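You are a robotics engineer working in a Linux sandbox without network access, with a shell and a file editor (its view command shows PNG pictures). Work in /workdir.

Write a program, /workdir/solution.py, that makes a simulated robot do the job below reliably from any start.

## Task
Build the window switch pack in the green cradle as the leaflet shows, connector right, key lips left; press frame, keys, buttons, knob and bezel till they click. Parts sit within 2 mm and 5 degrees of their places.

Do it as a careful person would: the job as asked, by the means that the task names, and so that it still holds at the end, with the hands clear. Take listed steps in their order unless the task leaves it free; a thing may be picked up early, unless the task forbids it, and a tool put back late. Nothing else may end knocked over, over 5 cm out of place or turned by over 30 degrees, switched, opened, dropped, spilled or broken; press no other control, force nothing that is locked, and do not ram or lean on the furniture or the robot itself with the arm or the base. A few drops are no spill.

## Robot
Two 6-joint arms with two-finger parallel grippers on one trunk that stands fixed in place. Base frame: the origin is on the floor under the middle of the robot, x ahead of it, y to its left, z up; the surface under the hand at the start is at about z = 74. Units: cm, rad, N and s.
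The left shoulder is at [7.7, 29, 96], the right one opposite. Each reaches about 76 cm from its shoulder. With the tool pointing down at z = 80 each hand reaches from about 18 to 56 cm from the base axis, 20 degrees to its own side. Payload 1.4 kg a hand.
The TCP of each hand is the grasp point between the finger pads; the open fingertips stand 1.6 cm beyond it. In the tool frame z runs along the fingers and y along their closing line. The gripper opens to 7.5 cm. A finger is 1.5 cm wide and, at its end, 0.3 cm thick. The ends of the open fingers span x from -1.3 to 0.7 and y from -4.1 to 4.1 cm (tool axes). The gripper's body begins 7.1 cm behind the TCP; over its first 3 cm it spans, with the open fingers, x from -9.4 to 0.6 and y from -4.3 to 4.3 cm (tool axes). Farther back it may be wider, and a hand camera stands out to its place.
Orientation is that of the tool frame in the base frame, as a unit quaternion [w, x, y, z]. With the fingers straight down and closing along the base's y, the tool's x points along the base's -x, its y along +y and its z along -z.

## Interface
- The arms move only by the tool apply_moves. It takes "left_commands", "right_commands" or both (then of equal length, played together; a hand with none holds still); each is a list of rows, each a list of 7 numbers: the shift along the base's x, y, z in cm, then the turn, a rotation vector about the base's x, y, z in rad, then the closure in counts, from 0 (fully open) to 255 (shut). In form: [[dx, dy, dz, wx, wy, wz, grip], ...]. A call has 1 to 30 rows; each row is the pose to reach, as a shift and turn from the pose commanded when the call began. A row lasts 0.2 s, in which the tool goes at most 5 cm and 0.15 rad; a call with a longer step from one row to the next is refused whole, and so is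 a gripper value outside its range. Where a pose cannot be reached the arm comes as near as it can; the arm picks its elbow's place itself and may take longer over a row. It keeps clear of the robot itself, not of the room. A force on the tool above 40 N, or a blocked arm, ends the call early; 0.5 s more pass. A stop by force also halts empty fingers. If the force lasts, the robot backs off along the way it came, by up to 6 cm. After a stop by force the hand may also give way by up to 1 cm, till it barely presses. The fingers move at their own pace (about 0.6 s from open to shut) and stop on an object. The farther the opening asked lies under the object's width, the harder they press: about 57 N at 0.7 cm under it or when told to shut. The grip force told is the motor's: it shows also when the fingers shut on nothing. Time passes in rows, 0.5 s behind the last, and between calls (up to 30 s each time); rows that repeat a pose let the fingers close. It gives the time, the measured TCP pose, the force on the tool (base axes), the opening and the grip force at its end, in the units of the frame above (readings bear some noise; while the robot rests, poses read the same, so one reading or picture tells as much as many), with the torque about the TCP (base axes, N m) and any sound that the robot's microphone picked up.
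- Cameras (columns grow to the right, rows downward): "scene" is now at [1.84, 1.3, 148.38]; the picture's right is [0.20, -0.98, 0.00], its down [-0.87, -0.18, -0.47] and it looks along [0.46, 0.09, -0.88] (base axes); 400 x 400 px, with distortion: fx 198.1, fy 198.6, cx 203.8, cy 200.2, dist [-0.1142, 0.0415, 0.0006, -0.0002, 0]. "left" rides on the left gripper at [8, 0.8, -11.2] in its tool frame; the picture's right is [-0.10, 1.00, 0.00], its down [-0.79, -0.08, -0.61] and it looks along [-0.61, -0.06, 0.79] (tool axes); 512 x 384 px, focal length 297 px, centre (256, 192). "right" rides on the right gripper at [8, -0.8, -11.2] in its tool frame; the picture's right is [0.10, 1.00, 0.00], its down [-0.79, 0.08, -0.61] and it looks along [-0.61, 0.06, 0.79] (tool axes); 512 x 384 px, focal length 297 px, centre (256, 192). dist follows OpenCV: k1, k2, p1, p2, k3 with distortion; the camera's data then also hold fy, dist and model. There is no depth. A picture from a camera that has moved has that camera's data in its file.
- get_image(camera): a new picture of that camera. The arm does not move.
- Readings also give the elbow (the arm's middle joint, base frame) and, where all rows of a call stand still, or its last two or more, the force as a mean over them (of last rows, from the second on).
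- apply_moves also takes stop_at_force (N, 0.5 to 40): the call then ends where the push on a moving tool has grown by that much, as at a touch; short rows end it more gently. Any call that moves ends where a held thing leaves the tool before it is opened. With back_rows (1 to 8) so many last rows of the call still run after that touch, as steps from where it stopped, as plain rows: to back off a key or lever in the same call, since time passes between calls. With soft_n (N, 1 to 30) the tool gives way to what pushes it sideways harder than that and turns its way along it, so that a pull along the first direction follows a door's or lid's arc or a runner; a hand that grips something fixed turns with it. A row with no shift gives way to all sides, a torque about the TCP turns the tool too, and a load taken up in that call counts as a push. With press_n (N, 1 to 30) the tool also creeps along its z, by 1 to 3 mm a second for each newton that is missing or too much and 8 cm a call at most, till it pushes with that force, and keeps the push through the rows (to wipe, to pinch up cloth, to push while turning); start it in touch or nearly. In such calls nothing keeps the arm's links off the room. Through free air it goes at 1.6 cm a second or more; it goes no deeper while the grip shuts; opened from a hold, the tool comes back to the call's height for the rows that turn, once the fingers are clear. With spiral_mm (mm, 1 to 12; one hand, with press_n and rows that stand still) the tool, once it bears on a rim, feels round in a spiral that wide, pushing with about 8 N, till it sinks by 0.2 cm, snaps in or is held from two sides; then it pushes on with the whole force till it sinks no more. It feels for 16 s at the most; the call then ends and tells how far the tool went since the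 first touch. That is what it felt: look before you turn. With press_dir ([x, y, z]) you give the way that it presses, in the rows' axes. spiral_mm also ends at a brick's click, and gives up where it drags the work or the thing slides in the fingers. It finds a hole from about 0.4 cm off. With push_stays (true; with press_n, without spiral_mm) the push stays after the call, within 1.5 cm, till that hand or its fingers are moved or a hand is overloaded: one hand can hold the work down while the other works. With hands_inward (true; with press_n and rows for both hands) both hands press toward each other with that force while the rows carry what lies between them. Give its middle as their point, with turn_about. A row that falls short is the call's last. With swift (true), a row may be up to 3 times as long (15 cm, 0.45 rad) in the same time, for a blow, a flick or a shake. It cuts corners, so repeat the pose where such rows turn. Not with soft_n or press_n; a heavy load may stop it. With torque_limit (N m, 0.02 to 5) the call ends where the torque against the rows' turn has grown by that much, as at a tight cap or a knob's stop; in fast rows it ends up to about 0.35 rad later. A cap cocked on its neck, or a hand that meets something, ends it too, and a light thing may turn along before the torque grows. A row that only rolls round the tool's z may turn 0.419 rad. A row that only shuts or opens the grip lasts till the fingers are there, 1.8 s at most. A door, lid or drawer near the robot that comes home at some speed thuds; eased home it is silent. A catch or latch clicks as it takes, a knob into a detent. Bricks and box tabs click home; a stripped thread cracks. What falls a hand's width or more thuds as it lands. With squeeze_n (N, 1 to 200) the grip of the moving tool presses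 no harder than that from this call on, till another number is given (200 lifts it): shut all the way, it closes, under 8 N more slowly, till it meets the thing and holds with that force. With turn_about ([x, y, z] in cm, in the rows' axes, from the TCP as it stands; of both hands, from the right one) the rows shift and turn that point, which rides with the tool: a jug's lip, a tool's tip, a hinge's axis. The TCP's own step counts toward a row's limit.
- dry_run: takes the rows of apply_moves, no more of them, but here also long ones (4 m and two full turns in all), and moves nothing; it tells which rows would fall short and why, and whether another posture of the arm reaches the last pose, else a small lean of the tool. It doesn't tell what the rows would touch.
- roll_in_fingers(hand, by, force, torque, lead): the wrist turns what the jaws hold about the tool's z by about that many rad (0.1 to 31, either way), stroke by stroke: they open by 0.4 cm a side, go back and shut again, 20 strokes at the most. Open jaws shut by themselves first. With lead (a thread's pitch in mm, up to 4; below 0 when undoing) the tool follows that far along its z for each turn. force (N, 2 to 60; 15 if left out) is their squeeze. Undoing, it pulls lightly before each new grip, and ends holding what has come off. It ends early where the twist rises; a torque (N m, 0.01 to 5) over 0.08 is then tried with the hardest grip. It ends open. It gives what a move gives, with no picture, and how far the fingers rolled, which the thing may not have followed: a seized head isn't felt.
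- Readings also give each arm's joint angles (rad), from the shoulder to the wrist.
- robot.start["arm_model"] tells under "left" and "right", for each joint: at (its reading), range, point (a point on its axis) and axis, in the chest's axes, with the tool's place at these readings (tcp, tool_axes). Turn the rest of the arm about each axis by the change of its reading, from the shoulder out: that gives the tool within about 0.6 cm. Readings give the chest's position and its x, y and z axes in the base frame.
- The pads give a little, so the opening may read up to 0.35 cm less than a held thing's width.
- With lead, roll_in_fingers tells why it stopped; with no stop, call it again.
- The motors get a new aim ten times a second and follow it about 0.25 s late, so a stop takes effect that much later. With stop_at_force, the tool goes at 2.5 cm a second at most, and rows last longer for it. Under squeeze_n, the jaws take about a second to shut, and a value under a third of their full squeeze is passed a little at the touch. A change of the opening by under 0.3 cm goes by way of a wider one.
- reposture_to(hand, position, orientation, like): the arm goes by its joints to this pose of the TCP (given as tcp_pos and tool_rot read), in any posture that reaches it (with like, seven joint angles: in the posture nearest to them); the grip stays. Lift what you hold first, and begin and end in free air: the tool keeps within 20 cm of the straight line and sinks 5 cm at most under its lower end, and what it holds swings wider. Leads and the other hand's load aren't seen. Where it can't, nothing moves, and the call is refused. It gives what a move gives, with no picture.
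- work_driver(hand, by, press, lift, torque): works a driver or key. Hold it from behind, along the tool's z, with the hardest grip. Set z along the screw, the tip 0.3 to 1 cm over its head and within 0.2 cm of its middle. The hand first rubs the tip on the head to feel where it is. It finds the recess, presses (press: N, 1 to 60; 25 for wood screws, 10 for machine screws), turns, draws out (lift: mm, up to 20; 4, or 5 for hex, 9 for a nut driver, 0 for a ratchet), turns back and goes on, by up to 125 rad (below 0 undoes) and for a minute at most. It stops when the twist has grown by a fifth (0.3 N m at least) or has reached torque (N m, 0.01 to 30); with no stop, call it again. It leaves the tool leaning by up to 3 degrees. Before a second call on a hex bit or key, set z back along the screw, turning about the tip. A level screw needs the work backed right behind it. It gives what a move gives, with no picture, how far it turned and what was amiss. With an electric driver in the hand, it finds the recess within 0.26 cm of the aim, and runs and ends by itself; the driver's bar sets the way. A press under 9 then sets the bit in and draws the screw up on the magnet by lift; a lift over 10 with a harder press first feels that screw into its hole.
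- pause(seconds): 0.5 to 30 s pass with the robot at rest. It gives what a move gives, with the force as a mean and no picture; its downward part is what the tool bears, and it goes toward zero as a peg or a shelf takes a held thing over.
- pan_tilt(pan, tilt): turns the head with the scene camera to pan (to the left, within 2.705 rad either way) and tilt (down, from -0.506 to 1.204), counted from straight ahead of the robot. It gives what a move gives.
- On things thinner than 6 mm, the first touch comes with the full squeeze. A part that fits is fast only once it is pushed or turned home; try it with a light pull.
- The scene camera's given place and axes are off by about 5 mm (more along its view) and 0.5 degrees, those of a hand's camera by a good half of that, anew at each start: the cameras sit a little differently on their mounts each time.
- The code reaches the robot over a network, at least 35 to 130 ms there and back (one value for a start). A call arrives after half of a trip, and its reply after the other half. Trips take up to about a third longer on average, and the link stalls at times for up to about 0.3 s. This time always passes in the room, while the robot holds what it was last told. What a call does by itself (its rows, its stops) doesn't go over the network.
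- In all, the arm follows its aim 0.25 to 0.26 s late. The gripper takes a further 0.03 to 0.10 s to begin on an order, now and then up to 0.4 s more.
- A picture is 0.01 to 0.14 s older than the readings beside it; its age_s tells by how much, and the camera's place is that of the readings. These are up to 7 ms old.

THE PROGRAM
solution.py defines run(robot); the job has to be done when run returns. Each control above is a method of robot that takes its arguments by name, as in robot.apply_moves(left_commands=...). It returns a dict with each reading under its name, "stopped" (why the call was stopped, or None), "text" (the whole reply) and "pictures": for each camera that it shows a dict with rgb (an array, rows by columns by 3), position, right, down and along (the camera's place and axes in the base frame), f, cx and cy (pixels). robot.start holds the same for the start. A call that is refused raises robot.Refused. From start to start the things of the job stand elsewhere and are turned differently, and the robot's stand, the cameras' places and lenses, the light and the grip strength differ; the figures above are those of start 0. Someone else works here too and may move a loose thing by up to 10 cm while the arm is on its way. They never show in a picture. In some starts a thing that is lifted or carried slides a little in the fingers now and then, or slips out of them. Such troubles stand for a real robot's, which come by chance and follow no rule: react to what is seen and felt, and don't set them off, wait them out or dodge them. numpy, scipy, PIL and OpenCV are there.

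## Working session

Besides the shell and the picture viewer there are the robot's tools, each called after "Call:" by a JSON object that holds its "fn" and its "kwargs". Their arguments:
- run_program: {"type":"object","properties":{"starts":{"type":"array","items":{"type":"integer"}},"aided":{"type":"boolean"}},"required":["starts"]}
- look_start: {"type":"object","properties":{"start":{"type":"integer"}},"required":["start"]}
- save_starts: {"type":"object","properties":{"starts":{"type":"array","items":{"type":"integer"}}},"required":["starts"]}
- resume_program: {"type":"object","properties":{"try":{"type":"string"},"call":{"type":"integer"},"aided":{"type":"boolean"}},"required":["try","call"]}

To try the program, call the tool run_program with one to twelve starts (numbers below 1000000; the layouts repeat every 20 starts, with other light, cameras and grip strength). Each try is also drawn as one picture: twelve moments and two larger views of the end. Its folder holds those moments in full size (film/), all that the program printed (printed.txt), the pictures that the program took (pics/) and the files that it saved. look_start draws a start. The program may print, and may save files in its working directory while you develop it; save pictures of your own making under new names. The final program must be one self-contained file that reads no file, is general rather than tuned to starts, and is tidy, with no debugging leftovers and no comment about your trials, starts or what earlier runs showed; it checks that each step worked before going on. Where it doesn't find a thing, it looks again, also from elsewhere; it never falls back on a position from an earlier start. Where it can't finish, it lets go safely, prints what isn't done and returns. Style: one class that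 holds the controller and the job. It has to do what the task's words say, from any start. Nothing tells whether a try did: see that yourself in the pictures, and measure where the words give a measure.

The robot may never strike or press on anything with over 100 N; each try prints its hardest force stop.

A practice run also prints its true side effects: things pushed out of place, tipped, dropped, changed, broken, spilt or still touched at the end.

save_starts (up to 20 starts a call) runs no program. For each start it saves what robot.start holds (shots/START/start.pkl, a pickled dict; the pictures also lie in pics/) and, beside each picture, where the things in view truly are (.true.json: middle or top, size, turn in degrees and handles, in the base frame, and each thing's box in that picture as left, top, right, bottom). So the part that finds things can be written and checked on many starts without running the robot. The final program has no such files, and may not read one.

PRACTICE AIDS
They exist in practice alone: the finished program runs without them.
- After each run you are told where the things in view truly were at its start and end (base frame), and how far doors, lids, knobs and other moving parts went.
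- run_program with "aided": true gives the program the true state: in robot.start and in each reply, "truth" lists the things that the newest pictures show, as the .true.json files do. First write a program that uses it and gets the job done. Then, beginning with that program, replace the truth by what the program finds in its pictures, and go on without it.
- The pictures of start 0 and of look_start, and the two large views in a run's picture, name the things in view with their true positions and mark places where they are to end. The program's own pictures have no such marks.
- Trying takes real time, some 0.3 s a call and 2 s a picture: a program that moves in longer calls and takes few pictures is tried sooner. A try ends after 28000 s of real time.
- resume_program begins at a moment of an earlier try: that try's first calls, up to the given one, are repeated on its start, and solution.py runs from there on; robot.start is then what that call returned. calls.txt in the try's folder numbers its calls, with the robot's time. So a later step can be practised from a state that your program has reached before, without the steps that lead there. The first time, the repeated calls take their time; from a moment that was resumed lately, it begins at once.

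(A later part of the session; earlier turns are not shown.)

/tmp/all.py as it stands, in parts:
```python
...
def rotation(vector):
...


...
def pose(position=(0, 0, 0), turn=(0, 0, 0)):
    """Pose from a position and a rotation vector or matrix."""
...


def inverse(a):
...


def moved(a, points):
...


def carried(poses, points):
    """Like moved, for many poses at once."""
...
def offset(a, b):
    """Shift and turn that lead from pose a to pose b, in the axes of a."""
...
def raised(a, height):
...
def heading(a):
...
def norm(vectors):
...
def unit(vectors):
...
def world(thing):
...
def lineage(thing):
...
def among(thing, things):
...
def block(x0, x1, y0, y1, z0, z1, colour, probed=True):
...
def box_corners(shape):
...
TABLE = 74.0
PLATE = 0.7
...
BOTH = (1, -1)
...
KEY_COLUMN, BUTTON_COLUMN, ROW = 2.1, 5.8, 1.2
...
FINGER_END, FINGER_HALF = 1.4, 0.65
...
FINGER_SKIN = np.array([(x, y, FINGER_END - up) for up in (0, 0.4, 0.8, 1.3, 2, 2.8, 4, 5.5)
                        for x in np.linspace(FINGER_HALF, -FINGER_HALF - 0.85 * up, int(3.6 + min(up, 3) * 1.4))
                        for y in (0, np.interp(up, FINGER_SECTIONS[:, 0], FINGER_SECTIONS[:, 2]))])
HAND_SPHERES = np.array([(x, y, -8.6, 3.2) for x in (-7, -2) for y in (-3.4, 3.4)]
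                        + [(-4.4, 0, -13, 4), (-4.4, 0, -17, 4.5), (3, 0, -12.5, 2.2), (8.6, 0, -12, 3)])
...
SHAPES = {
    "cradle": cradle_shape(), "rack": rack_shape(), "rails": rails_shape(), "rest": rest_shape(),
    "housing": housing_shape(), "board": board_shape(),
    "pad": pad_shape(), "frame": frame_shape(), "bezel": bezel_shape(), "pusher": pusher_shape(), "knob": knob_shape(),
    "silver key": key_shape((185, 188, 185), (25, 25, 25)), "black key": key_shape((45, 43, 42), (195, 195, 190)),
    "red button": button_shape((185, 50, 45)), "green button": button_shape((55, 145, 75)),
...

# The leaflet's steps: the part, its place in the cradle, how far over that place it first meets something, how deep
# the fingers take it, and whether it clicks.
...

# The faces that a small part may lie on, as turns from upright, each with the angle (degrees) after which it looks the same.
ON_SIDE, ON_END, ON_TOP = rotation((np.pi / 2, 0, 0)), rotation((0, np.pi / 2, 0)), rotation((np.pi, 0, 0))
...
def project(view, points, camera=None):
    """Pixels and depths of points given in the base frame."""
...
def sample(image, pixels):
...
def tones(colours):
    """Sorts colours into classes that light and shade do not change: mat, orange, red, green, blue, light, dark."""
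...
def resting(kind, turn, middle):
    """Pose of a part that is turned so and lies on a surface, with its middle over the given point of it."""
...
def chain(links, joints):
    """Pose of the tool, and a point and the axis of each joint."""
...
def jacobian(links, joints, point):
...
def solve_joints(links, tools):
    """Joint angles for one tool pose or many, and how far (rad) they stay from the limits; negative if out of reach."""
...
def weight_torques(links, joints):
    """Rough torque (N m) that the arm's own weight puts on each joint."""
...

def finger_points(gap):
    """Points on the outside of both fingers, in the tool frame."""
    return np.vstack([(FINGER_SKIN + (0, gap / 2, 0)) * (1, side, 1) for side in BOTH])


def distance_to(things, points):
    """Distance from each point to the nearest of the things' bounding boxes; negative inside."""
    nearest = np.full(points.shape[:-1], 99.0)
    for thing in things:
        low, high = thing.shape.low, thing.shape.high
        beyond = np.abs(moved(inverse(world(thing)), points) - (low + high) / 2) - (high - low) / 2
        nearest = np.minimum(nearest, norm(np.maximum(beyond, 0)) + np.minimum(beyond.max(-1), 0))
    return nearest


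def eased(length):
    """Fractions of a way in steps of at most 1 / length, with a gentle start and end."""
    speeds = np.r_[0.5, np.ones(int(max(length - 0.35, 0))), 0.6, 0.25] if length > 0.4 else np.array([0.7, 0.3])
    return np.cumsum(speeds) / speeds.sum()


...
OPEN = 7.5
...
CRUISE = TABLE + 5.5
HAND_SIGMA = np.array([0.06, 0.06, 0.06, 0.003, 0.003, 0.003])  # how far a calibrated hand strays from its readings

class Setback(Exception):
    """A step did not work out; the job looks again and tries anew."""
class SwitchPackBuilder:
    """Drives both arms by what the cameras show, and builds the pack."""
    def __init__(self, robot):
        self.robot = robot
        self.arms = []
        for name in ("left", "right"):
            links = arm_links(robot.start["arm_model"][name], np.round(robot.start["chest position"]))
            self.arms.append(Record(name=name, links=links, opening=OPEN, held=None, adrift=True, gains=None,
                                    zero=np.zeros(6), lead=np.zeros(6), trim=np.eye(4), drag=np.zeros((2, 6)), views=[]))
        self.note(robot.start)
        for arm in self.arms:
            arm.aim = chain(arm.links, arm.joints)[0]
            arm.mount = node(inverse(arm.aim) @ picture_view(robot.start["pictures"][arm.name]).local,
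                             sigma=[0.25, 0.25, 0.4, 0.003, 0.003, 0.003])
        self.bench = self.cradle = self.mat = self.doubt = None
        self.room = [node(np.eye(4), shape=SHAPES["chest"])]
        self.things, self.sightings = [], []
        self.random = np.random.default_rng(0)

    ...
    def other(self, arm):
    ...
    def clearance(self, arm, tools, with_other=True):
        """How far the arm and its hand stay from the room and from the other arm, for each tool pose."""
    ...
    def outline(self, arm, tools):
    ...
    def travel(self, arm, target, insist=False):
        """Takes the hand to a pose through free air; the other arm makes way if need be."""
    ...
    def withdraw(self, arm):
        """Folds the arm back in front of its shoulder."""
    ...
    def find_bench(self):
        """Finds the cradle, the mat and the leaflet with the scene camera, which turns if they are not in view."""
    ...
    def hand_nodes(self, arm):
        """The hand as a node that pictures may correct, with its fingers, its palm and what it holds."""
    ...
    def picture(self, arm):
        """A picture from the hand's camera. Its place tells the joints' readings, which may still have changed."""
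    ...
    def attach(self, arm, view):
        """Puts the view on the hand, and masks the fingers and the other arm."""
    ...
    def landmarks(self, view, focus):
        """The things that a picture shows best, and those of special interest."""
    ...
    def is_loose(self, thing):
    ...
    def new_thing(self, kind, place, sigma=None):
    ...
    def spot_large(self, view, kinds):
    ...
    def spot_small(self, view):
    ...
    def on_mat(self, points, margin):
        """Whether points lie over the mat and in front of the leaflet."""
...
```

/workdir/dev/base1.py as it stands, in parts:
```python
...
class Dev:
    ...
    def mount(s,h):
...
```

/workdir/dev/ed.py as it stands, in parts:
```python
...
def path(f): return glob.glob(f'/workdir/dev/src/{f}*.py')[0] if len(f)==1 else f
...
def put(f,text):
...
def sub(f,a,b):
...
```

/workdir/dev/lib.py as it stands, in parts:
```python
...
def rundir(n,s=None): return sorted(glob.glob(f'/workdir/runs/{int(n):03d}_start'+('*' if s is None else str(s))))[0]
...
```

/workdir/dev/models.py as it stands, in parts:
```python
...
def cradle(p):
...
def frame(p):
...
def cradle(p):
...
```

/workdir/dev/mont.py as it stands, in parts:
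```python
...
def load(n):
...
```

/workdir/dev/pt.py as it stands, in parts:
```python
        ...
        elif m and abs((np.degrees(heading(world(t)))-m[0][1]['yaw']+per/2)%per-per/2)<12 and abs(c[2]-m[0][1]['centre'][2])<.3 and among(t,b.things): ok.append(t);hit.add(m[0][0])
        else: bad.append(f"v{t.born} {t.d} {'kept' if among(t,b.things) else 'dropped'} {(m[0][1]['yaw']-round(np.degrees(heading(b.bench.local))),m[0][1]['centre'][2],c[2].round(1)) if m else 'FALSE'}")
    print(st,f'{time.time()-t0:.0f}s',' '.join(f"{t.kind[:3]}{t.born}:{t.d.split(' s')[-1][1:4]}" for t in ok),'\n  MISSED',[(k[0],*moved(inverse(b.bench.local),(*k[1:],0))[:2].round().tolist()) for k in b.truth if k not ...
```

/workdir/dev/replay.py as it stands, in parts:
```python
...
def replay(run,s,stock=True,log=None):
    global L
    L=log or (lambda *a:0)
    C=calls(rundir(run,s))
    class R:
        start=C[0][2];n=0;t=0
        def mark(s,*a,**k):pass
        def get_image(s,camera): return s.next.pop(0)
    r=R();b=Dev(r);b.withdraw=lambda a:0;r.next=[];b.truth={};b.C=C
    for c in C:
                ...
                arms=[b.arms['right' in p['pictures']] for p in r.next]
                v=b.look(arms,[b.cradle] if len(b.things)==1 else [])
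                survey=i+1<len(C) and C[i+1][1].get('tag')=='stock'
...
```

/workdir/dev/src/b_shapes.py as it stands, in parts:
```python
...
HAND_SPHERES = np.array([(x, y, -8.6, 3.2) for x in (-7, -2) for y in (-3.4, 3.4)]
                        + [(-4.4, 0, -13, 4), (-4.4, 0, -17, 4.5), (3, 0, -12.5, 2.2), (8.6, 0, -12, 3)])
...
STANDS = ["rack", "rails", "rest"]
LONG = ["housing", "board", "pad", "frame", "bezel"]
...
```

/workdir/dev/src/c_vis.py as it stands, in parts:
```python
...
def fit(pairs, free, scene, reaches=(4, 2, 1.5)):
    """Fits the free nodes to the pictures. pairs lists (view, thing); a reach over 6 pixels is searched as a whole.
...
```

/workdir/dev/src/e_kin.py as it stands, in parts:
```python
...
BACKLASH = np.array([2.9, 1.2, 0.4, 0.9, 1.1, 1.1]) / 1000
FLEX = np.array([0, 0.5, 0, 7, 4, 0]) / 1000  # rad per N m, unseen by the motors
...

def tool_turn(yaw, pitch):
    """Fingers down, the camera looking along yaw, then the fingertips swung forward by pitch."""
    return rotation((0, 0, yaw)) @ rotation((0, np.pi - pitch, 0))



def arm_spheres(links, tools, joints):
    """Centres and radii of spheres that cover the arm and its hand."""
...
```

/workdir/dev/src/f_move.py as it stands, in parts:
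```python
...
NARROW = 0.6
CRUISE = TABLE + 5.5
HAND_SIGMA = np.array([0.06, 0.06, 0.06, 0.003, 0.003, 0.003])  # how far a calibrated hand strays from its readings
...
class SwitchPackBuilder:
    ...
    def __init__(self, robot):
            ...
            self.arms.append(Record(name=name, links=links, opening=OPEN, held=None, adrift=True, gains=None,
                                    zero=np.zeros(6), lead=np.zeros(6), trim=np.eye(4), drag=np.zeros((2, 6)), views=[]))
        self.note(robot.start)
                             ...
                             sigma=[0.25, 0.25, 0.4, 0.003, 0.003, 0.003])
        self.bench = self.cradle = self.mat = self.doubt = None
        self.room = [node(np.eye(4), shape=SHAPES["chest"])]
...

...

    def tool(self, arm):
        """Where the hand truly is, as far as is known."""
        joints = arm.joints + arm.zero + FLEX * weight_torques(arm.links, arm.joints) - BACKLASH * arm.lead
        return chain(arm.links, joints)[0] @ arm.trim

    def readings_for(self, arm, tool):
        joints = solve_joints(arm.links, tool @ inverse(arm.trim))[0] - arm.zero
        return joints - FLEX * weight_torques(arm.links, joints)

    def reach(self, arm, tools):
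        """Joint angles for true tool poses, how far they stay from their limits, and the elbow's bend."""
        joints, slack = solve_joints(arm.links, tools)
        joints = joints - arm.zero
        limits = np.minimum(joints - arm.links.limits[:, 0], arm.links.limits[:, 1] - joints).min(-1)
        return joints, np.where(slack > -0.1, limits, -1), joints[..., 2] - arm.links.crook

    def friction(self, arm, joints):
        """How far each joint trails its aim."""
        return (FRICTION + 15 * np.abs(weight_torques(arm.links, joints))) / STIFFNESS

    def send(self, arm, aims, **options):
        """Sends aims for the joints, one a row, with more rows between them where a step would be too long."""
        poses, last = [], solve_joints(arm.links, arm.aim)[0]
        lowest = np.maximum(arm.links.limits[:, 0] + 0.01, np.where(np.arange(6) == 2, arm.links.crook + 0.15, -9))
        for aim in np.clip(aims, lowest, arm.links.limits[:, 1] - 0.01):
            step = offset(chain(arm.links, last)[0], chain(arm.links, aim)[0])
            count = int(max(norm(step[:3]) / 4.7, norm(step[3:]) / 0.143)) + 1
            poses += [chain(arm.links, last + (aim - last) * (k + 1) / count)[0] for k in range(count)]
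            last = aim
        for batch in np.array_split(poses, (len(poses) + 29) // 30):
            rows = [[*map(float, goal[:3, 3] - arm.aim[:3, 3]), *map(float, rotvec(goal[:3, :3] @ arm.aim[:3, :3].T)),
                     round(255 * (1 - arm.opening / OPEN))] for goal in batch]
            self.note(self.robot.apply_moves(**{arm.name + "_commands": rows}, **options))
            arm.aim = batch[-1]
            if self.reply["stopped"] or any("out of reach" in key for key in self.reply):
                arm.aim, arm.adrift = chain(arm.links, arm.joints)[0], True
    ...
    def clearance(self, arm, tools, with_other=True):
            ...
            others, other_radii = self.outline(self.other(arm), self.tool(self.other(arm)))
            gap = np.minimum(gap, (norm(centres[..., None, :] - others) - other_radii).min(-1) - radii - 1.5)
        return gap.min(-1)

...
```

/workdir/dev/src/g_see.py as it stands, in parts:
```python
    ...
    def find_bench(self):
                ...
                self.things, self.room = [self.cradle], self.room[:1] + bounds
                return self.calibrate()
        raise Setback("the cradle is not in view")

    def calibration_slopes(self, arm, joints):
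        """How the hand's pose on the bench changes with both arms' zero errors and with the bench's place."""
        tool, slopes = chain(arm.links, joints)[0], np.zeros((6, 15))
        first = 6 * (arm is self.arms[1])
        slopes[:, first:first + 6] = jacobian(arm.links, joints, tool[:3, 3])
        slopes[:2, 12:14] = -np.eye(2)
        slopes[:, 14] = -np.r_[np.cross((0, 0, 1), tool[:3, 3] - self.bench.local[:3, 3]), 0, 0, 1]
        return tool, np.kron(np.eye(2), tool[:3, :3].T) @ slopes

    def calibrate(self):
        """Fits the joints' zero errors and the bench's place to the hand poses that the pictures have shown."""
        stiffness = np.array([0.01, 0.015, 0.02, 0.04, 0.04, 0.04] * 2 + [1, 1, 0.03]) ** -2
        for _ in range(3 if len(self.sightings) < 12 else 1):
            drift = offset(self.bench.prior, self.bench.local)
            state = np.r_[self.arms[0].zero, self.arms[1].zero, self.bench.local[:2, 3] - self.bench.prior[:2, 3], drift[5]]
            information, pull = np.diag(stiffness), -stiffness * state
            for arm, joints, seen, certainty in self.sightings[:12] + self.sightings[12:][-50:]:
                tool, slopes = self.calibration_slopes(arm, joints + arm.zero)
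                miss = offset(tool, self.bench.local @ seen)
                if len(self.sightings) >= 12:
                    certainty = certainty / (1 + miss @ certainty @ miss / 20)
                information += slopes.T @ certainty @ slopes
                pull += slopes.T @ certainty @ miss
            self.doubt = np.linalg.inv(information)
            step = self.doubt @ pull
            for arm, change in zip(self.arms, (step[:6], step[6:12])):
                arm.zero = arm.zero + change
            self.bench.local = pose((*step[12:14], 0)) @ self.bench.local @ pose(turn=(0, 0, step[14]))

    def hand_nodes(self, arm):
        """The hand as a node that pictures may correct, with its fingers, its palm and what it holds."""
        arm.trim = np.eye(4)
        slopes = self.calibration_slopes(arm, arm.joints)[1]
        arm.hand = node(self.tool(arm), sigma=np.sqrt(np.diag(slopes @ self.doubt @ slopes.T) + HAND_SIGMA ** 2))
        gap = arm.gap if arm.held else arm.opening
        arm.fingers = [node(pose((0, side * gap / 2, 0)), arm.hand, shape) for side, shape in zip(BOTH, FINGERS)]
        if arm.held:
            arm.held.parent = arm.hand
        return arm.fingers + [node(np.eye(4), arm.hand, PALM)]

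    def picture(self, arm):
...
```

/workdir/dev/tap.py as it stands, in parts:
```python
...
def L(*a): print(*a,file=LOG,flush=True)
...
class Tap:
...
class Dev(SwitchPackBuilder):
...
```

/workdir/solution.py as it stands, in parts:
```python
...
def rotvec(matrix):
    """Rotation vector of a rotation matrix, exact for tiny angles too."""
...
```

```bash
cd /workdir/dev; python - <<'EOF'
from ed import *
put('e','''
def tool_turn(yaw, pitch):
    """Fingers down, the camera looking along yaw, then the fingertips swung forward by pitch."""
    ahead, side = (np.stack([np.cos(angle), np.sin(angle), 0 * angle], -1) for angle in (yaw, yaw + np.pi / 2))
    cos, sin, up = np.cos(pitch)[..., None], np.sin(pitch)[..., None], np.array([0, 0, 1])
    return np.stack([-cos * ahead - sin * up, side, sin * ahead - cos * up], -1)
''')
sub('f','zero=np.zeros(6), lead=np.zeros(6), trim=np.eye(4), drag=np.zeros((2, 6)), views=[]))','''zero=np.zeros(6), stand_error=np.zeros(5), stand=np.eye(4), trim=np.eye(4),
                                    lead=np.zeros(6), drag=np.zeros((2, 6)), views=[]))''')
sub('f','self.mat = self.doubt = None','self.mat = self.doubt = self.unseen = None')
put('f','''
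    def tool(self, arm):
        """Where the hand truly is, as far as is known."""
        joints = arm.joints + arm.zero + FLEX * weight_torques(arm.links, arm.joints) - BACKLASH * arm.lead
        return arm.stand @ chain(arm.links, joints)[0] @ arm.trim

    def readings_for(self, arm, tool):
        joints = self.reach(arm, tool @ inverse(arm.trim))[0]
        return joints - FLEX * weight_torques(arm.links, joints)

    def reach(self, arm, tools):
        """Joint angles for true tool poses, how far they stay from their limits, and the elbow's bend."""
        joints, slack = solve_joints(arm.links, inverse(arm.stand) @ tools)
        joints = joints - arm.zero
        limits = np.minimum(joints - arm.links.limits[:, 0], arm.links.limits[:, 1] - joints).min(-1)
        return joints, np.where(slack > -0.1, limits, -1), joints[..., 2] - arm.links.crook

    def vantages(self, arm, point, distance, pixel, count=5000):
        """Tool poses within reach from which the hand's camera shows a point at about that distance and pixel.

        With them come the directions from the point to the camera, and a cost for straying and for a long way.
        """
        radial = point - arm.links.base
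        turns = tool_turn(np.arctan2(radial[1], radial[0]) + self.random.normal(0, 1, count), self.random.uniform(-0.4, 1.4, count))
        stray = self.random.normal(0, 1, (count, 3))
        sights = unit(np.c_[pixel + stray[:, :2] * (30, 22) - (256, 192), np.full(count, 297)]) * distance * np.exp(0.18 * stray[:, 2:])
        tools = np.tile(np.eye(4), (count, 1, 1))
        tools[:, :3, :3], tools[:, :3, 3] = turns, point - np.einsum("nij,nj->ni", turns, moved(arm.mount.local, sights))
        joints, slack, bend = self.reach(arm, tools)
        lowest = np.minimum(tools[:, 2, 3] - 2, (carried(tools, HAND_SPHERES[:, :3])[..., 2] - HAND_SPHERES[:, 3]).min(1))
        good = np.flatnonzero((slack > 0.1) & (bend > 0.45) & (lowest > CRUISE))
        good = good[self.clearance(arm, tools[good], False) > 2]
        cost = stray ** 2 @ (0.08, 0.08, 0.25) + 0.4 * np.abs(joints - arm.joints).max(1) + 0.3 * np.abs(joints[:, 5])
        return tools[good], unit(carried(tools[good], arm.mount.local[None, :3, 3])[:, 0] - point), cost[good]
''')
sub('f','- radii - 1.5)','- radii - 3)')
put('g','''
    def calibration_slopes(self, arm, joints):
        """The hand's pose, and how it changes on the bench with each arm's zero and stand errors and the bench's place."""
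        tool, slopes = arm.stand @ chain(arm.links, joints)[0], np.zeros((6, 25))

        def rigid(pivot):
            return np.block([[np.eye(3), np.cross(np.eye(3), tool[:3, 3] - pivot).T], [np.zeros((3, 3)), np.eye(3)]])

        first = 11 * (arm is self.arms[1])
        slopes[:, first:first + 11] = np.c_[jacobian(arm.links, joints, tool[:3, 3]), rigid(arm.links.base)[:, :5]]
        slopes[:, 22:] = -rigid(self.bench.local[:3, 3])[:, [0, 1, 5]]
        return tool, np.kron(np.eye(2), tool[:3, :3].T) @ slopes

    def calibrate(self):
        """Fits the arms' errors and the bench's place to the hand poses that the pictures have shown."""
        stiffness = np.array([0.01, 0.015, 0.02, 0.04, 0.04, 0.04, 0.3, 0.3, 0.3, 0.012, 0.012] * 2 + [1.2, 1.2, 0.04]) ** -2
        for _ in range(3):
            state = np.r_[*(np.r_[arm.zero, arm.stand_error] for arm in self.arms),
                          (self.bench.local - self.bench.prior)[:2, 3], offset(self.bench.prior, self.bench.local)[5]]
            information, pull = np.diag(stiffness), -stiffness * state
            for arm, joints, seen, certainty in self.sightings[:16] + self.sightings[16:][-50:]:
                tool, slopes = self.calibration_slopes(arm, joints + arm.zero)
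                miss = offset(tool, self.bench.local @ seen)
                if len(self.sightings) > 10:
                    certainty = certainty / (1 + miss @ certainty @ miss / 30)
                information += slopes.T @ certainty @ slopes
                pull += slopes.T @ certainty @ miss
            self.doubt = np.linalg.inv(information)
            step = self.doubt @ pull
            for arm, change in zip(self.arms, (step[:11], step[11:22])):
                arm.zero, arm.stand_error = arm.zero + change[:6], arm.stand_error + change[6:]
                arm.stand = pose(arm.links.base + arm.stand_error[:3], (*arm.stand_error[3:], 0)) @ pose(-arm.links.base)
            self.bench.local = pose((*step[22:24], 0)) @ self.bench.local @ pose(turn=(0, 0, step[24]))

    def look(self, arms, focus=()):
        """Takes a picture with each arm's camera and corrects the hands and the things in view by them.

        Each thing that was compared gets, as its share, how much of its outline was found.
        """
        views = [self.picture(arm) for arm in arms]
        scene = self.things + [part for arm in self.arms for part in self.hand_nodes(arm)]
        pairs = []
        for arm, view in zip(arms, views):
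            self.attach(arm, view)
            view.scene = scene
            pairs += [(view, thing) for thing in self.landmarks(view, focus)]
            self.register(arm, [pair for pair in pairs if pair[0] is view and among(self.bench, lineage(pair[1]))], scene)
        free = [thing for thing in self.things if thing.sigma is not None and any(thing is pair[1] for pair in pairs)]
        for thing in free:
            thing.prior = thing.local
        roaming = [thing for thing in free if max(thing.sigma[:3]) > 0.12]
        fit([pair for pair in pairs if among(pair[1], roaming)], roaming, scene, (10, 4))
        free = [arm.hand for arm in arms] + free
        result = fit(pairs, free, scene, (3, 1.5, 1.5))
        for thing in self.things:
            mine = [k for k, pair in enumerate(pairs) if pair[1] is thing]
            thing.count = result.count[mine].sum()
            thing.share = result.share[mine] @ result.count[mine] / max(thing.count, 1)
        self.learn(arms, free, result.information)
        return views

    def register(self, arm, pairs, scene):
        """Places the hand roughly by the things on the bench, searching wider while they do not agree."""
        hand, sigma = arm.hand, arm.hand.sigma
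        best = (0.3, hand.local, sigma)
        for widening in (1, 4):
            hand.local, hand.sigma = hand.prior, widening * sigma
            vague = 300 * (norm(hand.sigma[:3]) / 25 + norm(hand.sigma[3:]))
            result = fit(pairs, [hand], scene, (min(2.5 * vague, 60),) * int(vague > 4) + (12, 5) * int(vague > 10) + (4, 2))
            share = result.share @ result.count / (result.count.sum() + 20 * widening) - 0.02 * widening
            best = (share, hand.local, hand.sigma) if share > best[0] else best
            if share > 0.6 or result.count.sum() < 100:
                break
        _, hand.local, hand.sigma = best

    def learn(self, arms, free, information):
        """Keeps what a fit has shown: how sure the things' places are now, and where the hands truly were."""
        prior = np.concatenate([np.square(item.sigma) for item in free]) ** -1
        doubt = np.linalg.inv(information + np.diag(prior))
        for thing, sigma in list(zip(free, np.sqrt(np.diag(doubt)).reshape(-1, 6)))[len(arms):]:
            if thing.share > 0.5:
                least = np.repeat([1, 1 / norm(thing.shape.high)], 3) * (0.1 if self.is_loose(thing) else 0.03)
                thing.sigma = np.minimum(thing.sigma, np.maximum(1.5 * sigma, least))
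            else:
                thing.local = thing.prior
        seen = [inverse(self.bench.local) @ arm.hand.local for arm in self.arms]
        for k, arm in enumerate(arms):
            own = slice(6 * k, 6 * k + 6)
            gained = (np.linalg.inv(doubt[own, own]) - np.diag(prior[own])) / 3
            certainty = gained @ np.linalg.inv(np.eye(6) + np.diag(HAND_SIGMA ** 2) @ gained)
            joints = arm.joints + FLEX * weight_torques(arm.links, arm.joints) - BACKLASH * arm.lead
            if all(old[0] is not arm or np.abs(old[1] - joints).max() > 0.08 for old in self.sightings[-6:]):
                self.sightings.append((arm, joints, seen[arm is self.arms[1]], certainty))
        self.calibrate()
        for arm, local in zip(self.arms, seen):
            arm.hand.local = self.bench.local @ local
            if among(arm, arms):
                arm.trim = inverse(self.tool(arm)) @ arm.hand.local

    def view_point(self, point, distance=30, pixel=(256, 85), arms=None, avoid=None):
        """Brings a hand's camera over a point, looking down as steeply as it can, and returns that arm.

        avoid collects the directions that the point has been seen from; a new one is preferred.
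        """
        options = []
        for arm in arms or [arm for arm in self.arms if not arm.held]:
            tools, sights, cost = self.vantages(arm, point, distance, pixel)
            if len(tools):
                cost += 2 * np.arccos(sights[:, 2]) + 0.5 * (self.clearance(arm, tools) < 1)
                for sight in avoid or []:
                    cost += 2 * np.exp(-(norm(sights - sight) / 0.4) ** 2)
                options.append((cost.min(), arm, tools[cost.argmin()], sights[cost.argmin()]))
        if not options:
            return None
        _, arm, tool, sight = min(options, key=lambda option: option[0])
        if avoid is not None:
            avoid.append(sight)
        centres, radii = self.outline(self.other(arm), self.tool(self.other(arm)))
        if (norm(np.cross(centres - point, sight)) - radii).min() < 0.45 * distance:
            self.withdraw(self.other(arm))
        arm.opening = (6, 3, 5, 4, NARROW)[len(arm.views)]
        self.travel(arm, tool)
        return arm

    def calibrate_arms(self):
        """Shows the cradle to each hand's camera from several sides."""
        for arm in sorted(self.arms, key=lambda arm: norm(arm.links.base - self.bench.local[:3, 3])):
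            sights, good = [], 0
            for distance, pixel in [(24, (256, 85)), (19, (256, 85)), (27, (95, 120)), (27, (417, 120))] * 2:
                if good < 4 and self.view_point(world(self.cradle)[:3, 3], distance, pixel, [arm], sights):
                    kept = len(self.sightings)
                    view, = self.look([arm], [self.cradle])
                    if self.cradle.share > 0.45:
                        good += 1
                        self.take_stock(view)
                    else:
                        del self.sightings[kept:]
                        self.calibrate()
            if good < 2:
                raise Setback(f"the {arm.name} hand's camera does not find the cradle")

    def search(self, done, views=14):
        """Looks over the mat until done() holds, each time at the piece of it that is least known."""
        for _ in range(views):
            if done():
                break
            cells = self.cells()
            point = cells.reshape(-1, 3)[ndimage.gaussian_filter(self.unseen, 3, mode="constant").argmax()]
            self.unseen *= 1 - 0.5 * np.exp(-(norm(cells - point) / 9) ** 2)
            arm = self.view_point(point)
            if arm:
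                self.take_stock(*self.look([arm]))
        return done()

    def cells(self):
        """A grid of points over the mat."""
        x, y = np.meshgrid(*(np.arange(low + 1, high, 2) for low, high in self.mat.T))
        return moved(self.bench.local, np.stack([x, y, np.ones_like(x)], -1))

    def forget(self, thing):
        """Drops a thing from the map; the next search begins around where it was."""
        cells = self.cells()
        self.unseen += 3 * self.unseen.max() * np.exp(-(norm(cells - world(thing)[:3, 3]) / 11) ** 2) * self.on_mat(cells, 0)
        self.things = [other for other in self.things if other is not thing]

    def take_stock(self, view):
        """Forgets the loose parts that the picture does not show where they were, and looks for those not known."""
        gone = [thing for thing in self.things if self.is_loose(thing) and thing.count >= 14 and thing.share < 0.5]
        for thing in gone:
            self.forget(thing)
        view.scene = [thing for thing in view.scene if not among(thing, gone)]
        self.spot_large(view, LONG + STANDS[:1])
        self.spot_large(view, STANDS[1:])
        self.spot_small(view)
        pixels, depth = project(view, self.cells())
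        clear = sample(cv2.erode(view.usable, np.ones((25, 25))), pixels)
        self.unseen *= 1 - 0.9 * clear * (depth > 5) * (norm(self.cells() - world(view)[:3, 3]) < 40)
''')
sub('g','''                return self.calibrate()''','''                self.unseen = self.on_mat(self.cells(), 0) / (1 + (norm(self.cells() - self.bench.local[:3, 3]) / 27) ** 4)
                return self.calibrate()''')
sub('replay.py',"v=b.look(arms,[b.cradle] if len(b.things)==1 else [])","v=b.look(arms,[b.cradle] if len(b.sightings)<8 else [])")
sub('pt.py',"< .3" if 0 else "if m else 'FALSE'}\")","if m else 'FALSE'}\".replace('np.float64',''))")
EOF
python pt.py 12 2 3 8 6 > /tmp/o1 2>&1 & python pt.py 12 15 16 19 >/tmp/o2 2>&1; wait; cat /tmp/o1 /tmp/o2 | cut -c1-200
```

```text
2 36s cra0:.86 pad1:.99 pus1:.00 gre1:.78 blu1:.92 hou2:.97 rac3:.00 bez3:.79 pus3:.99 sil3:.94 sil3:.95 bla3:.86 bla3:.90 kno3:.95 pus4:.98 boa8:.96 red8:.00 pus11:.99 
  MISSED [('frame', -20.0, -20.0)] ['rails', 'rest'] 
  v7 frame@[-21.1 -20.7   0.2]10/5 s0.88x128 e0.00 kept (10.0, 75.3, (74.9))
3 29s cra0:.86 rac1:.00 pad1:.00 hou1:.99 fra1:.92 boa1:.85 res1:.93 blu1:.00 rai2:.99 pus2:.96 pus2:.93 gre5:.91 sil5:.99 bla5:.94 bla5:.91 kno5:.99 
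  MISSED [('pusher', -12.0, -6.0), ('pusher', 14.0, -18.0), ('silver key', 11.0, -10.0), ('red button', 2.0, 5.0), ('bezel', 14.0, 7.0)] [] 
  v2 red button@[ 2.7  5.7 -0. ]102/0 s0.91x32 e0.85 dropped (7.0, 74.7, (74.7))
8 22s cra0:.80 pad1:.99 hou1:.98 fra1:.88 boa1:.75 rai1:.95 pus1:.00 red1:.00 blu1:.80 kno1:.98 rac2:.00 res2:.75 pus3:.99 pus3:.00 sil3:.89 sil3:.99 bla3:.96 bez5:.83 gre5:.95 pus9:.96 bla9:.71 
  MISSED [] []
6 1s cra0:.48 
  MISSED [('housing', -11.0, 12.0), ('board', -20.0, 1.0), ('pad', -22.0, -7.0), ('pusher', 21.0, -6.0), ('pusher', 16.0, -13.0), ('pusher', -3.0, -15.0), ('pusher', 19.0, -12.0), ('frame', 3.0, -6.0)
15 22s cra0:.86 hou1:.00 fra1:.88 boa1:.70 rai1:.75 pus2:.99 blu2:.99 rac3:.00 red3:.98 kno3:.00 bla4:.89 sil4:.97 bez5:.74 pus5:.99 bla5:.88 sil5:.89 pus7:.99 pus7:.89 
  MISSED [('pad', -23.0, -7.0), ('green button', 13.0, -22.0)] ['rest'] 
  v1 pad@[-22.5  -7.8   1.2]-179/0 s0.73x155 e0.00 kept (2.0, 75.2, (75.2)) 
  v7 knob@[-18.1 -18.4   0.7]-173/90 s0.76x26 e0.75 kept FALSE
16 40s cra0:.90 pad1:.99 fra1:.86 rai1:.98 res1:.88 pus1:.99 pus1:.98 red1:.99 hou2:.99 rac3:.00 pus3:.99 pus3:.93 gre3:.00 blu3:.97 sil3:.91 bla3:.72 bla3:.91 kno3:.00 sil6:.84 
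  MISSED [('board', -24.0, 2.0), ('bezel', 8.0, 12.0)] [] 
  v1 board@[-23.8   2.2   0.9]-0/7 s0.76x108 e0.00 dropped (0.0, 75.2, (75.1)) 
  v8 board@[-23.7   2.5  -0. ]-2/0 s0.98x63 e0.00 kept (0.0, 75.2, (74.6))
19 17s cra0:.90 pad1:.99 hou1:.99 boa1:.96 fra1:.75 rai1:.96 pus1:.97 kno1:.99 rac2:.00 pus2:.00 bez3:.72 res3:.95 pus3:.98 pus3:.95 gre3:.99 bla3:.90 sil3:.96 bla3:.91 sil4:.97 red5:.00 blu9:.99 
  MISSED [] []
```

```bash
cd /workdir/dev; python - <<'EOF'
from ed import *
put('e','''
def finger_points(gap):
    """Points on the outside of both fingers and on the lowest edges of the palm and the camera, in the tool frame."""
    return np.vstack([(FINGER_SKIN + (0, gap / 2, 0)) * (1, side, 1) for side in BOTH] + [KNUCKLES])


def distance_to(things, points):
    """Distance from each point to the nearest of the things, never too large; negative inside."""
    nearest = np.full(points.shape[:-1], 99.0)
    for thing in things:
        low, high, local = thing.shape.low, thing.shape.high, moved(inverse(world(thing)), points)
        beyond = np.abs(local - (low + high) / 2) - (high - low) / 2
        distance = np.array(norm(np.maximum(beyond, 0)) + np.minimum(beyond.max(-1), 0))
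        near = distance < 1.5
        if near.any():
            to_solids = [(local[near] @ part.normals.T - part.levels).max(-1) for part in thing.shape.solids]
            distance[near] = np.maximum(distance[near], np.min(to_solids, 0))
        nearest = np.minimum(nearest, distance)
    return nearest
''')
sub('b','HAND_SPHERES = ','KNUCKLES = np.array([(x, y * half, z) for x, half, z in ((-9.4, 4.3, -7.1), (9.7, 3, -9.9)) for y in np.linspace(-1, 1, 5)])\nHAND_SPHERES = ')
s=open(path('b')).read();a=s.index("# The leaflet's steps");b=s.index('# The faces that')
open(path('b'),'w').write(s[:a]+'''# The leaflet's steps: the part, the part that guides it, its place, how far over that place it first meets something,
# and whether it clicks.
STEPS = [Record(kind=kind, base=base, seat=pose((x, y, PLATE + z)), entry=entry, clicks=clicks) for kind, base, x, y, z, entry, clicks in [
    ("housing", "cradle", 0, 0, 0, 0.62, False),
    ("board", "housing", 0, 0, 0.42, 1.33, False),
    ("pad", "housing", 0, 0, 0.58, 1.17, False),
    ("frame", "housing", 0, 0, 0.79, 0.96, True),
    *[("pusher", "frame", sx * KEY_COLUMN, sy * ROW, 1.0, 1.06, False) for sx in (-1, 1) for sy in BOTH],
    *[("silver key", "frame", -KEY_COLUMN, sy * ROW, 1.55, 0.55, True) for sy in BOTH],
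    *[("black key", "frame", KEY_COLUMN, sy * ROW, 1.55, 0.55, True) for sy in BOTH],
    ("red button", "frame", -BUTTON_COLUMN, -ROW, 1.66, 0.56, True),
    ("knob", "frame", -BUTTON_COLUMN, ROW, 1.66, 0.56, True),
    ("green button", "frame", BUTTON_COLUMN, -ROW, 1.66, 0.56, True),
    ("blue button", "frame", BUTTON_COLUMN, ROW, 1.66, 0.56, True),
    ("bezel", "housing", 0, 0, 0.65, 0.65, True),
]]

# Where a part is taken from above: x, the directions (degrees from x) that the hand may face, the width between the
# fingers, the height of the top there, and how deep the fingertips go below it. With the first of these it is built in.
ALONG, ACROSS_IT, ALL_ROUND = (0, 180), (90, 270), (0, 90, 180, 270)
HANDLES = {
    "housing": [((-2.5, 2.5), ALONG, 5.0, 1.04, [0.7]), ((-5.8, 5.8), ALONG, 5.0, 1.04, [0.75]),
                ((-7.37,), ACROSS_IT, 0.16, 1.04, [0.55]), ((8.08,), ACROSS_IT, 1.59, 1.04, [0.58])],
    "board": [((0,), ALONG, 4.4, 0.16, [0.55, 0.35, 0.16]), ((-5.8, -3, 3, 5.8), ALONG, 4.4, 0.16, [0.55, 0.16])],
    "pad": [((0,), ALONG, 4.44, 0.25, [0.6, 0.4, 0.25]), ((-5.8, -3, 3, 5.8), ALONG, 4.44, 0.25, [0.6, 0.25])],
    "frame": [((0,), ALONG, 5.04, 0.5, [0.62, 0.45]), ((-4, 4), ALONG, 5.04, 0.5, [0.62, 0.45])],
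    "bezel": [((0,), ALONG, 5.74, 1.46, [0.9]), ((-6, -3, 3, 6), ALONG, 5.74, 1.46, [1.0]),
              ((-4.27, 0, 4.27), ACROSS_IT, 1.3, 1.46, [0.8])],
    "pusher": [((0,), ALL_ROUND, 0.8, 2.0, [0.75])],
    "key": [((0,), ALONG, 1.88, 1.72, [0.8])],
    "button": [((0,), ALL_ROUND, 1.4, 1.48, [0.85])],
    "knob": [((0,), range(0, 360, 15), 1.48, 2.0, [0.9])],
}

'''+s[b:])
open('src/e_lgrip.py','w').write('''

# ----------------------------------------------------------------------------------------------------------- grips

@functools.cache
def grips_on(kind):
    """The ways to hold a part: tool poses in its frame, widths, costs, and whether it can be built in so."""
    grips = []
    for rank, (places, facings, width, top, bites) in enumerate(HANDLES[kind.split()[-1]]):
        for x, facing, bite, pitch in itertools.product(places, np.radians(facings), bites, np.radians(np.arange(-30, 51, 5))):
            turn = tool_turn(facing, pitch)
            tip = turn @ (0.3 * np.clip(pitch / 0.45, -1, 1), 0, FINGER_END - 0.15)
            lowest = FINGER_END * np.cos(pitch) + FINGER_HALF * abs(np.sin(pitch))
            cost = (bites[0] - bite) * (2 + 12 * abs(pitch)) + 0.04 * abs(x) + 0.8 * (rank > 1)
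            grips.append((pose((x - tip[0], -tip[1], top - bite + lowest), turn), width, cost, rank == 0))
    if kind not in LONG:
        low, high = SHAPES[kind].low, SHAPES[kind].high
        for side, pitch in itertools.product([rotation((0, 0, yaw)) for yaw in np.radians(ALL_ROUND)] + [ON_SIDE, ON_SIDE.T],
                                             np.radians(np.arange(4, 360, 15))):
            turn = side @ tool_turn(0, pitch)
            room = ((high - low) / 2 - 0.1 - FINGER_HALF * np.abs(turn[:, 0])) / np.abs(turn[:, 2]).clip(0.01)
            depth = min(0.2, room[np.abs(turn[:, 2]) > 0.6].min())
            grips.append((pose((low + high) / 2 + turn[:, 2] * (depth - FINGER_END), turn), abs(turn[:, 1] @ (high - low)),
                          0.2 + 0.4 * ("key" in kind and abs(turn[1, 1]) < 0.5), False))
    return Record(**dict(zip(("tools", "widths", "costs", "final"), map(np.array, zip(*grips)))))
''')
open('src/h_plan.py','w').write('''
    # ---------------------------------------------------------------------------------------------------- planning

    def seat(self, step):
        """Where a part belongs, given where the part that guides it has been seen."""
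        base = world(next(thing for thing in [self.cradle] + self.built if thing.kind == step.base))
        return pose((*base[:2, 3], TABLE), (0, 0, heading(base))) @ step.seat

    def posture_costs(self, arm, tools, care=1):
        """How badly the arm stands at tool poses near the table; a stretched arm moves less exactly."""
        cost = np.full(tools.shape[:-2], np.inf)
        possible = (tools[..., 2, 2] < -0.6) & (tools[..., 2, 0] < 0.68)
        if possible.any():
            _, slack, bend = self.reach(arm, tools[possible])
            reached = (slack > 0.05) & (bend > 0.33)
            possible[possible] = reached
            room = self.clearance(arm, tools[possible], False)
            cost[possible] = (care * 0.25 / bend[reached] ** 2 + 3 * np.maximum(0.25 - slack[reached], 0)
                              + 0.5 * np.maximum(2 - room, 0) + np.where(room > -0.5, 0, np.inf))
        return cost + care * (tools[..., 2, 0] + 0.2) ** 2

    def finger_room(self, tool, width, obstacles):
        """The opening that leaves the fingers most room between the part and the obstacles, and that room."""
        openings = np.minimum(width + np.array([0.5, 0.8, 1.2, 1.8]), OPEN)
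        points = np.array([moved(tool, finger_points(opening)) for opening in openings])
        rooms = np.minimum(distance_to(obstacles, points).min(1), (openings - width) / 2)
        return openings[(rooms + 0.02 * openings).argmax()], rooms.max()

    def rests_for(self, thing):
        """Poses on bare mat in which a part could be put down."""
        others = [other for other in self.things if other is not thing]
        cells = self.cells()
        spots = cells[self.bare & self.on_mat(cells, 4) & (distance_to(others, cells) > 3.5)]
        spots = self.random.permutation(spots)[:60]
        lies = [np.eye(3)] if thing.kind in LONG or world(thing)[2, 2] > 0.8 else [np.eye(3), ON_SIDE, ON_SIDE.T, ON_END, ON_END.T, ON_TOP]
        rests = np.array([resting(thing.kind, rotation((0, 0, yaw)) @ lie, (*spot[:2], TABLE)) for spot in spots for lie in lies
                          for yaw in np.arange(self.random.uniform(0, 0.5), 2 * np.pi, 0.52)]).reshape(-1, 4, 4)
        if thing.kind in LONG:
            points = carried(rests, np.array([(x, y, 1) for x in np.linspace(-9, 9, 9) for y in (-3.8, 0, 3.8)]))
            index = (moved(inverse(self.bench.local), points)[..., 1::-1] - self.mat[0, ::-1] - 1) / 2
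            bare = ndimage.map_coordinates(self.bare, np.moveaxis(index, -1, 0), order=0) | (distance_to([thing], points) < 2.5)
            rests = rests[(bare & self.on_mat(points, 1) & (distance_to(others, points) > 1.3)).all(1)]
        return rests

    def plan(self, thing, step):
        """Which arm takes a part and how; and, unless it can be built in so, where it is put down for a new grip."""
        grips = grips_on(thing.kind)

        def costs(places, care=1):
            tools = places[:, None] @ grips.tools
            lowest = tools[..., 2, 3] + FINGER_END * tools[..., 2, 2] - FINGER_HALF * np.abs(tools[..., 2, 0])
            return np.stack([self.posture_costs(arm, tools, care) + np.where(lowest > TABLE - 0.06, 0, np.inf) for arm in self.arms], 1)

        place = raised(world(thing), max(0, TABLE - moved(world(thing), box_corners(thing.shape))[:, 2].min()))
        taking = costs(place[None])[0] + grips.costs
        for arm, tool in self.failures:
            alike = np.exp(-((place @ grips.tools - tool) ** 2 @ (8, 8, 8, 0.1)).sum(1))
            taking[int(arm is self.arms[1])] += alike
        obstacles = [other for other in self.things if other is not thing]
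        for k in np.flatnonzero(np.isfinite(taking).any(0)):
            room = self.finger_room(place @ grips.tools[k], grips.widths[k], obstacles)[1]
            taking[:, k] += 3 * max(0.5 - room, 0) + 20 * max(0.1 - room, 0)
        direct = costs(self.seat(step)[None], 3)[0] + np.where(grips.final, 0, np.inf)
        onward, rests = direct, []
        if (taking + direct).min() > direct.min() + REGRIP and len(rests := self.rests_for(thing)):
            at_rest = costs(rests)
            for _ in range(4):
                via = REGRIP + at_rest + (at_rest + grips.costs + onward).min((1, 2), keepdims=True)
                onward = np.minimum(direct, via.min(0))
        side, k = np.unravel_index((taking + onward).argmin(), taking.shape)
        if np.isinf(taking[side, k] + onward[side, k]):
            return None
        rest = None if onward[side, k] == direct[side, k] else rests[via[:, side, k].argmin()]
        return Record(thing=thing, arm=self.arms[side], grip=grips.tools[k], width=grips.widths[k], rest=rest,
                      cost=taking[side, k] + onward[side, k])
''')
sub('f','self.things, self.sightings = [], []','self.things, self.built, self.sightings, self.failures = [], [], [], []')
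sub('f','self.unseen = None','self.unseen = self.bare = None')
sub('f','HAND_SIGMA =','REGRIP = 1.2  # the cost of putting a part down and taking it anew\nHAND_SIGMA =')
sub('g','''        clear = sample(cv2.erode(view.usable, np.ones((25, 25))), pixels)
        self.unseen *= 1 - 0.9 * clear * (depth > 5) * (norm(self.cells() - world(view)[:3, 3]) < 40)''','''        clear = (sample(cv2.erode(view.usable, np.ones((21, 21))), pixels) > 0.5) & (depth > 5)
        self.unseen[clear & (norm(self.cells() - world(view)[:3, 3]) < 40)] *= 0.1
        self.bare[clear] = sample(cv2.blur(tones(view.soft)[..., 0], (21, 21)), pixels)[clear] > 0.95''')
sub('g','''                return self.calibrate()''','''                self.bare = np.zeros(self.unseen.shape, bool)
                return self.calibrate()''')
sub('g','''        for thing in self.things:
            if thing.kind in kinds:''','''        for thing in self.built + [thing for thing in self.things if not among(thing, self.built)]:
            if thing.kind in kinds:''')
EOF
cat > pl.py <<'EOF'
"planner check on the true layouts"
from lib import *
NAMES=eval(open('tap.py').read().split('NAMES=')[1].split('\n')[0])
def layout(s):
    st=pickle.load(open(f'/workdir/shots/{s}/start.pkl','rb'))
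    class R:
        start=st
        def get_image(s,camera): return st
    b=SwitchPackBuilder(R());b.withdraw=lambda a:0;b.find_bench();T={}
    for f in glob.glob(f'/workdir/shots/{s}/pics/*.true.json'):
        J=json.load(open(f))
        for t in (J if isinstance(J,list) else J['things']):
            if t['name'] in NAMES:T[(NAMES[t['name']],*t['centre'])]=t
    for k,t in T.items():
        sh=SHAPES[k[0]];Rz=rotation((0,0,np.radians(t['yaw'])))
        if k[0]=='pusher' and t['centre'][2]<74.6: Rz=Rz@ON_END
        P=pose(np.array(t['centre'])-Rz@(sh.low+sh.high)/2,Rz)
        if k[0] not in('board','pad','frame'):P=resting(k[0],Rz,(*t['centre'][:2],74))
        b.things.append(b.new_thing(k[0],P))
    for k,p in(('rack',(0,-10.2,0)),('rails',(-21.1,-4,0)),('rest',(-20.6,-16.5,0))): b.things.append(b.new_thing(k,b.bench.local@pose(p)))
    b.mat=np.array([[-32.5,-26],[40,43]]);b.bare=distance_to(b.things,b.cells())>1.5
    return b
if __name__=='__main__':
  for s in sys.argv[1:]:
    b=layout(s);out=[];t0=time.time()
    for t in list(b.things):
        if not b.is_loose(t):continue
        st=Record(**vars([x for x in STEPS if x.kind==t.kind][0]));st.base='cradle';d='';old=t.local
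        for i in range(4):
            p=b.plan(t,st)
            if not p: d+='NONE';break
            T=world(t)@p.grip;d+=f"{p.arm.name[0]}{-np.degrees(np.arcsin(T[2,0])):.0f}";c=p.cost if i==0 else c
            if p.rest is None:break
            t.local=inverse(b.bench.local)@p.rest
        t.local=old
        if 'NONE' in d or c>3 or t.kind in LONG: out.append(f"{t.kind[:3]}:{d}({c:.1f})")
    print(s,b.bench.local[:2,3].round(),*out,f'{time.time()-t0:.0f}s')
EOF
python pl.py 0 1 2 3 4 5 6 7 8 9 > /tmp/o1 2>&1 & python pl.py 10 11 12 13 14 15 16 17 18 19 >/tmp/o2 2>&1; wait; tail -n 12 /tmp/o1 /tmp/o2 | cut -c1-230
```

```text
==> /tmp/o1 <==
0 [51.  7.] hou:l50l40(6.6) boa:l25(0.8) pad:l25(0.7) fra:NONE(0.8) sil:r49l25(3.5) 5s
1 [ 45. -11.] hou:l35(2.1) boa:r35(1.3) pad:r20(0.8) fra:r20(0.6) 4s
2 [52. 18.] hou:l20(0.7) boa:l20(0.6) pad:l20(0.6) fra:l35l20(9.7) gre:l30(6.5) 3s
3 [47. 11.] hou:l15(0.5) boa:l10(0.9) pad:l30(2.0) fra:NONE(1.0) gre:l45l20(3.1) bez:l40(1.4) 5s
4 [54. 11.] hou:l25(0.9) boa:l25(0.8) pad:l25(0.8) pus:r45l20(3.1) fra:l35(1.0) sil:r34l25(3.1) bez:NONE(0.7) 3s
5 [ 51. -30.] hou:r35(2.4) boa:r15(0.9) pad:r10(0.7) fra:r10(0.7) bez:r30r15(3.2) 3s
6 [42.  6.] hou:l15(0.5) boa:l15(0.5) pad:l30(1.7) fra:r-0(4.1) blu:l-15(8.0) 4s
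7 [ 55. -10.] hou:r50r-5(7.2) boa:l50r-5(11.7) pad:r40(2.4) fra:r35(2.0) bez:r40r35(4.7) 4s
8 [49.  8.] hou:l15l20(2.2) boa:l20(0.6) pad:l35(0.9) pus:r34l49l20(5.1) fra:l-20l15(5.4) sil:l50l15(3.8) bez:l40l15l20(5.2) 7s
9 [50.  7.] hou:l25l30(4.5) boa:l25(0.7) pad:l35(1.0) fra:NONE(1.1) blu:l15l35(3.5) bez:l50(2.0) 4s

==> /tmp/o2 <==
10 [ 45. -34.] hou:r20(1.3) boa:r10(0.5) pad:r10(0.4) fra:r10(0.4) bez:r25(1.3) 3s
11 [51.  7.] hou:l20(0.7) boa:l25(0.7) pad:l25(0.7) fra:NONE(0.7) sil:r34l20(4.2) bla:l34l30(3.3) bez:l45(1.7) 4s
12 [49.  8.] hou:l20(0.7) boa:l20(0.7) pad:l30(1.2) fra:NONE(1.0) sil:r49l20(3.5) 4s
13 [49.  7.] hou:l20(0.7) boa:l20(0.7) pad:l20(0.7) fra:r-10l35(6.2) bla:l50(4.2) blu:l50l30(3.5) bez:r40l30(3.2) 3s
14 [47. 10.] hou:l15(0.6) boa:l20(0.5) pad:l30(1.5) fra:r-10r-0l40l25(10.1) bla:r34l15(3.4) 4s
15 [52. 10.] hou:l15(1.2) boa:l25(0.8) pad:l25(1.3) fra:l30(1.6) sil:r49l25(4.8) bla:l40l30(3.0) blu:l30l35(4.1) bez:l45l30(3.7) 3s
16 [47. 12.] hou:l15(0.5) boa:l20(0.7) pad:l30(1.6) fra:r-15l40(7.8) bez:l30(1.0) 3s
17 [31. 18.] hou:l15(0.4) boa:l15(1.1) pad:l-0(1.5) fra:l-25(2.1) sil:l49l15(3.2) sil:r49l10(3.1) 5s
18 [46. 11.] hou:l15(0.5) boa:l20(0.5) pad:l30(1.5) fra:l-5(5.4) sil:l49l20(4.5) blu:r30l25(3.3) bez:l25(0.8) 3s
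19 [47. 12.] hou:l15(0.6) boa:l-0(5.9) pad:r-0l40(10.1) fra:l30(1.2) bez:l35l45r15l50(5.6) 4s
```

```bash
cd /workdir/dev; ls ../runs/012_start19/film | head -20; python - <<'EOF'
from lib import *
fs=sorted(glob.glob(rundir(12,19)+'/film/*'))
a=cv2.imread(fs[-1]);print(a.shape);a2=cv2.imread(fs[3]);s=cv2.imread([f for f in sorted(glob.glob(rundir(12,19)+'/pics/*scene.png'))][-1])
cv2.imwrite('/tmp/m.png',np.hstack([cv2.resize(x,(int(x.shape[1]*600/x.shape[0]),600),interpolation=cv2.INTER_CUBIC) for x in(a2,s)]))
EOF
```

```text
00_0s.png
01_6s.png
02_14s.png
03_30s.png
04_60s.png
05_74s.png
06_97s.png
07_104s.png
08_120s.png
09_149s.png
10_163s.png
11_191s.png
(400, 640, 3)
```

View /tmp/m.png

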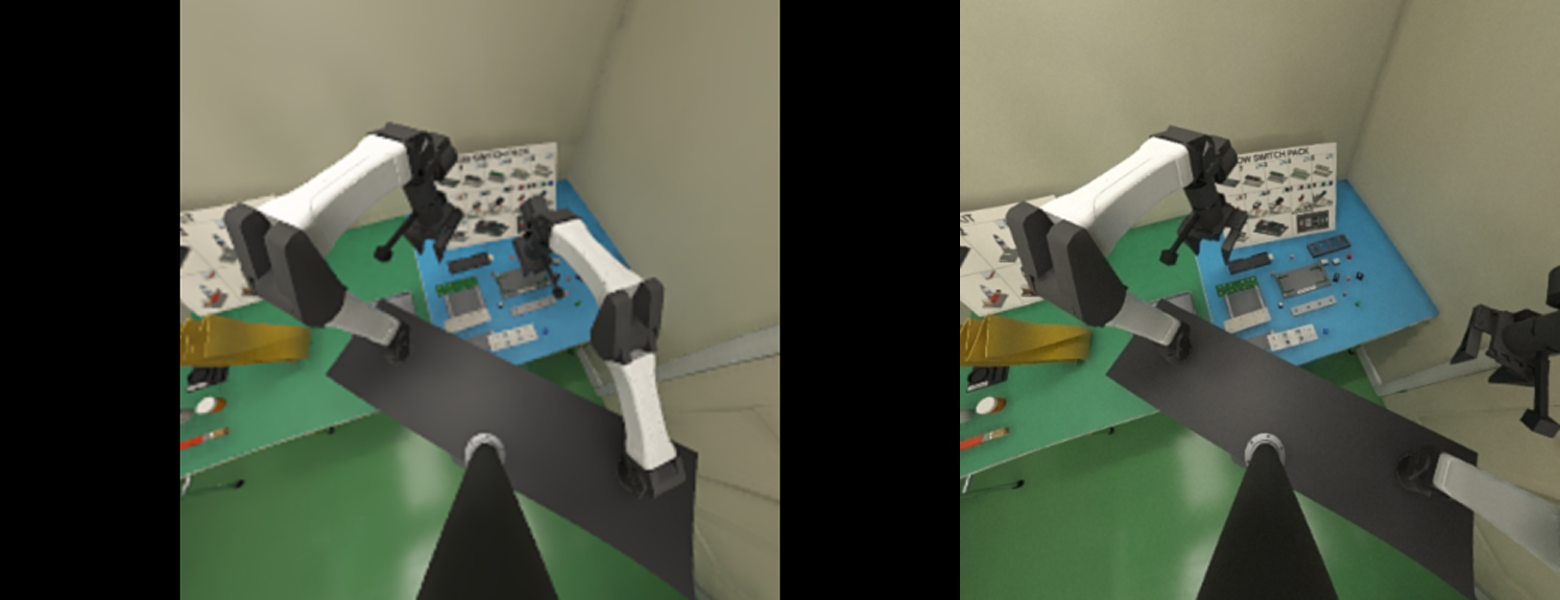

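```bash
cd /workdir/dev; cat > e10.py <<'EOF'
def run(robot):
    t=Tap(robot); b=Dev(t);a=b.arms[0]
    b.withdraw(b.arms[1]); b.travel(a,pose((36,19,92),tool_turn(-.5,.1)))
    for yaw,y,z in [(-35,19,76.5),(-35,19,81),(-80,19,76.5),(0,5,76.5)]:
      for p in (-35,-20,-10,0,10,20,30,40,50):
        R=tool_turn(np.radians(yaw),np.radians(p))
        rows=[[*map(float,np.array([x,y,z])-a.aim[:3,3]),*map(float,rotvec(R@a.aim[:3,:3].T)),0] for x in np.arange(35,11,-.8)]
        o=robot.dry_run(left_commands=rows); L(yaw,y,z,p,str(o.get('left hand would fall short'))[:1500])
EOF
cat src/*.py tap.py e10.py > ../solution.py
```

```text
(no output)
```

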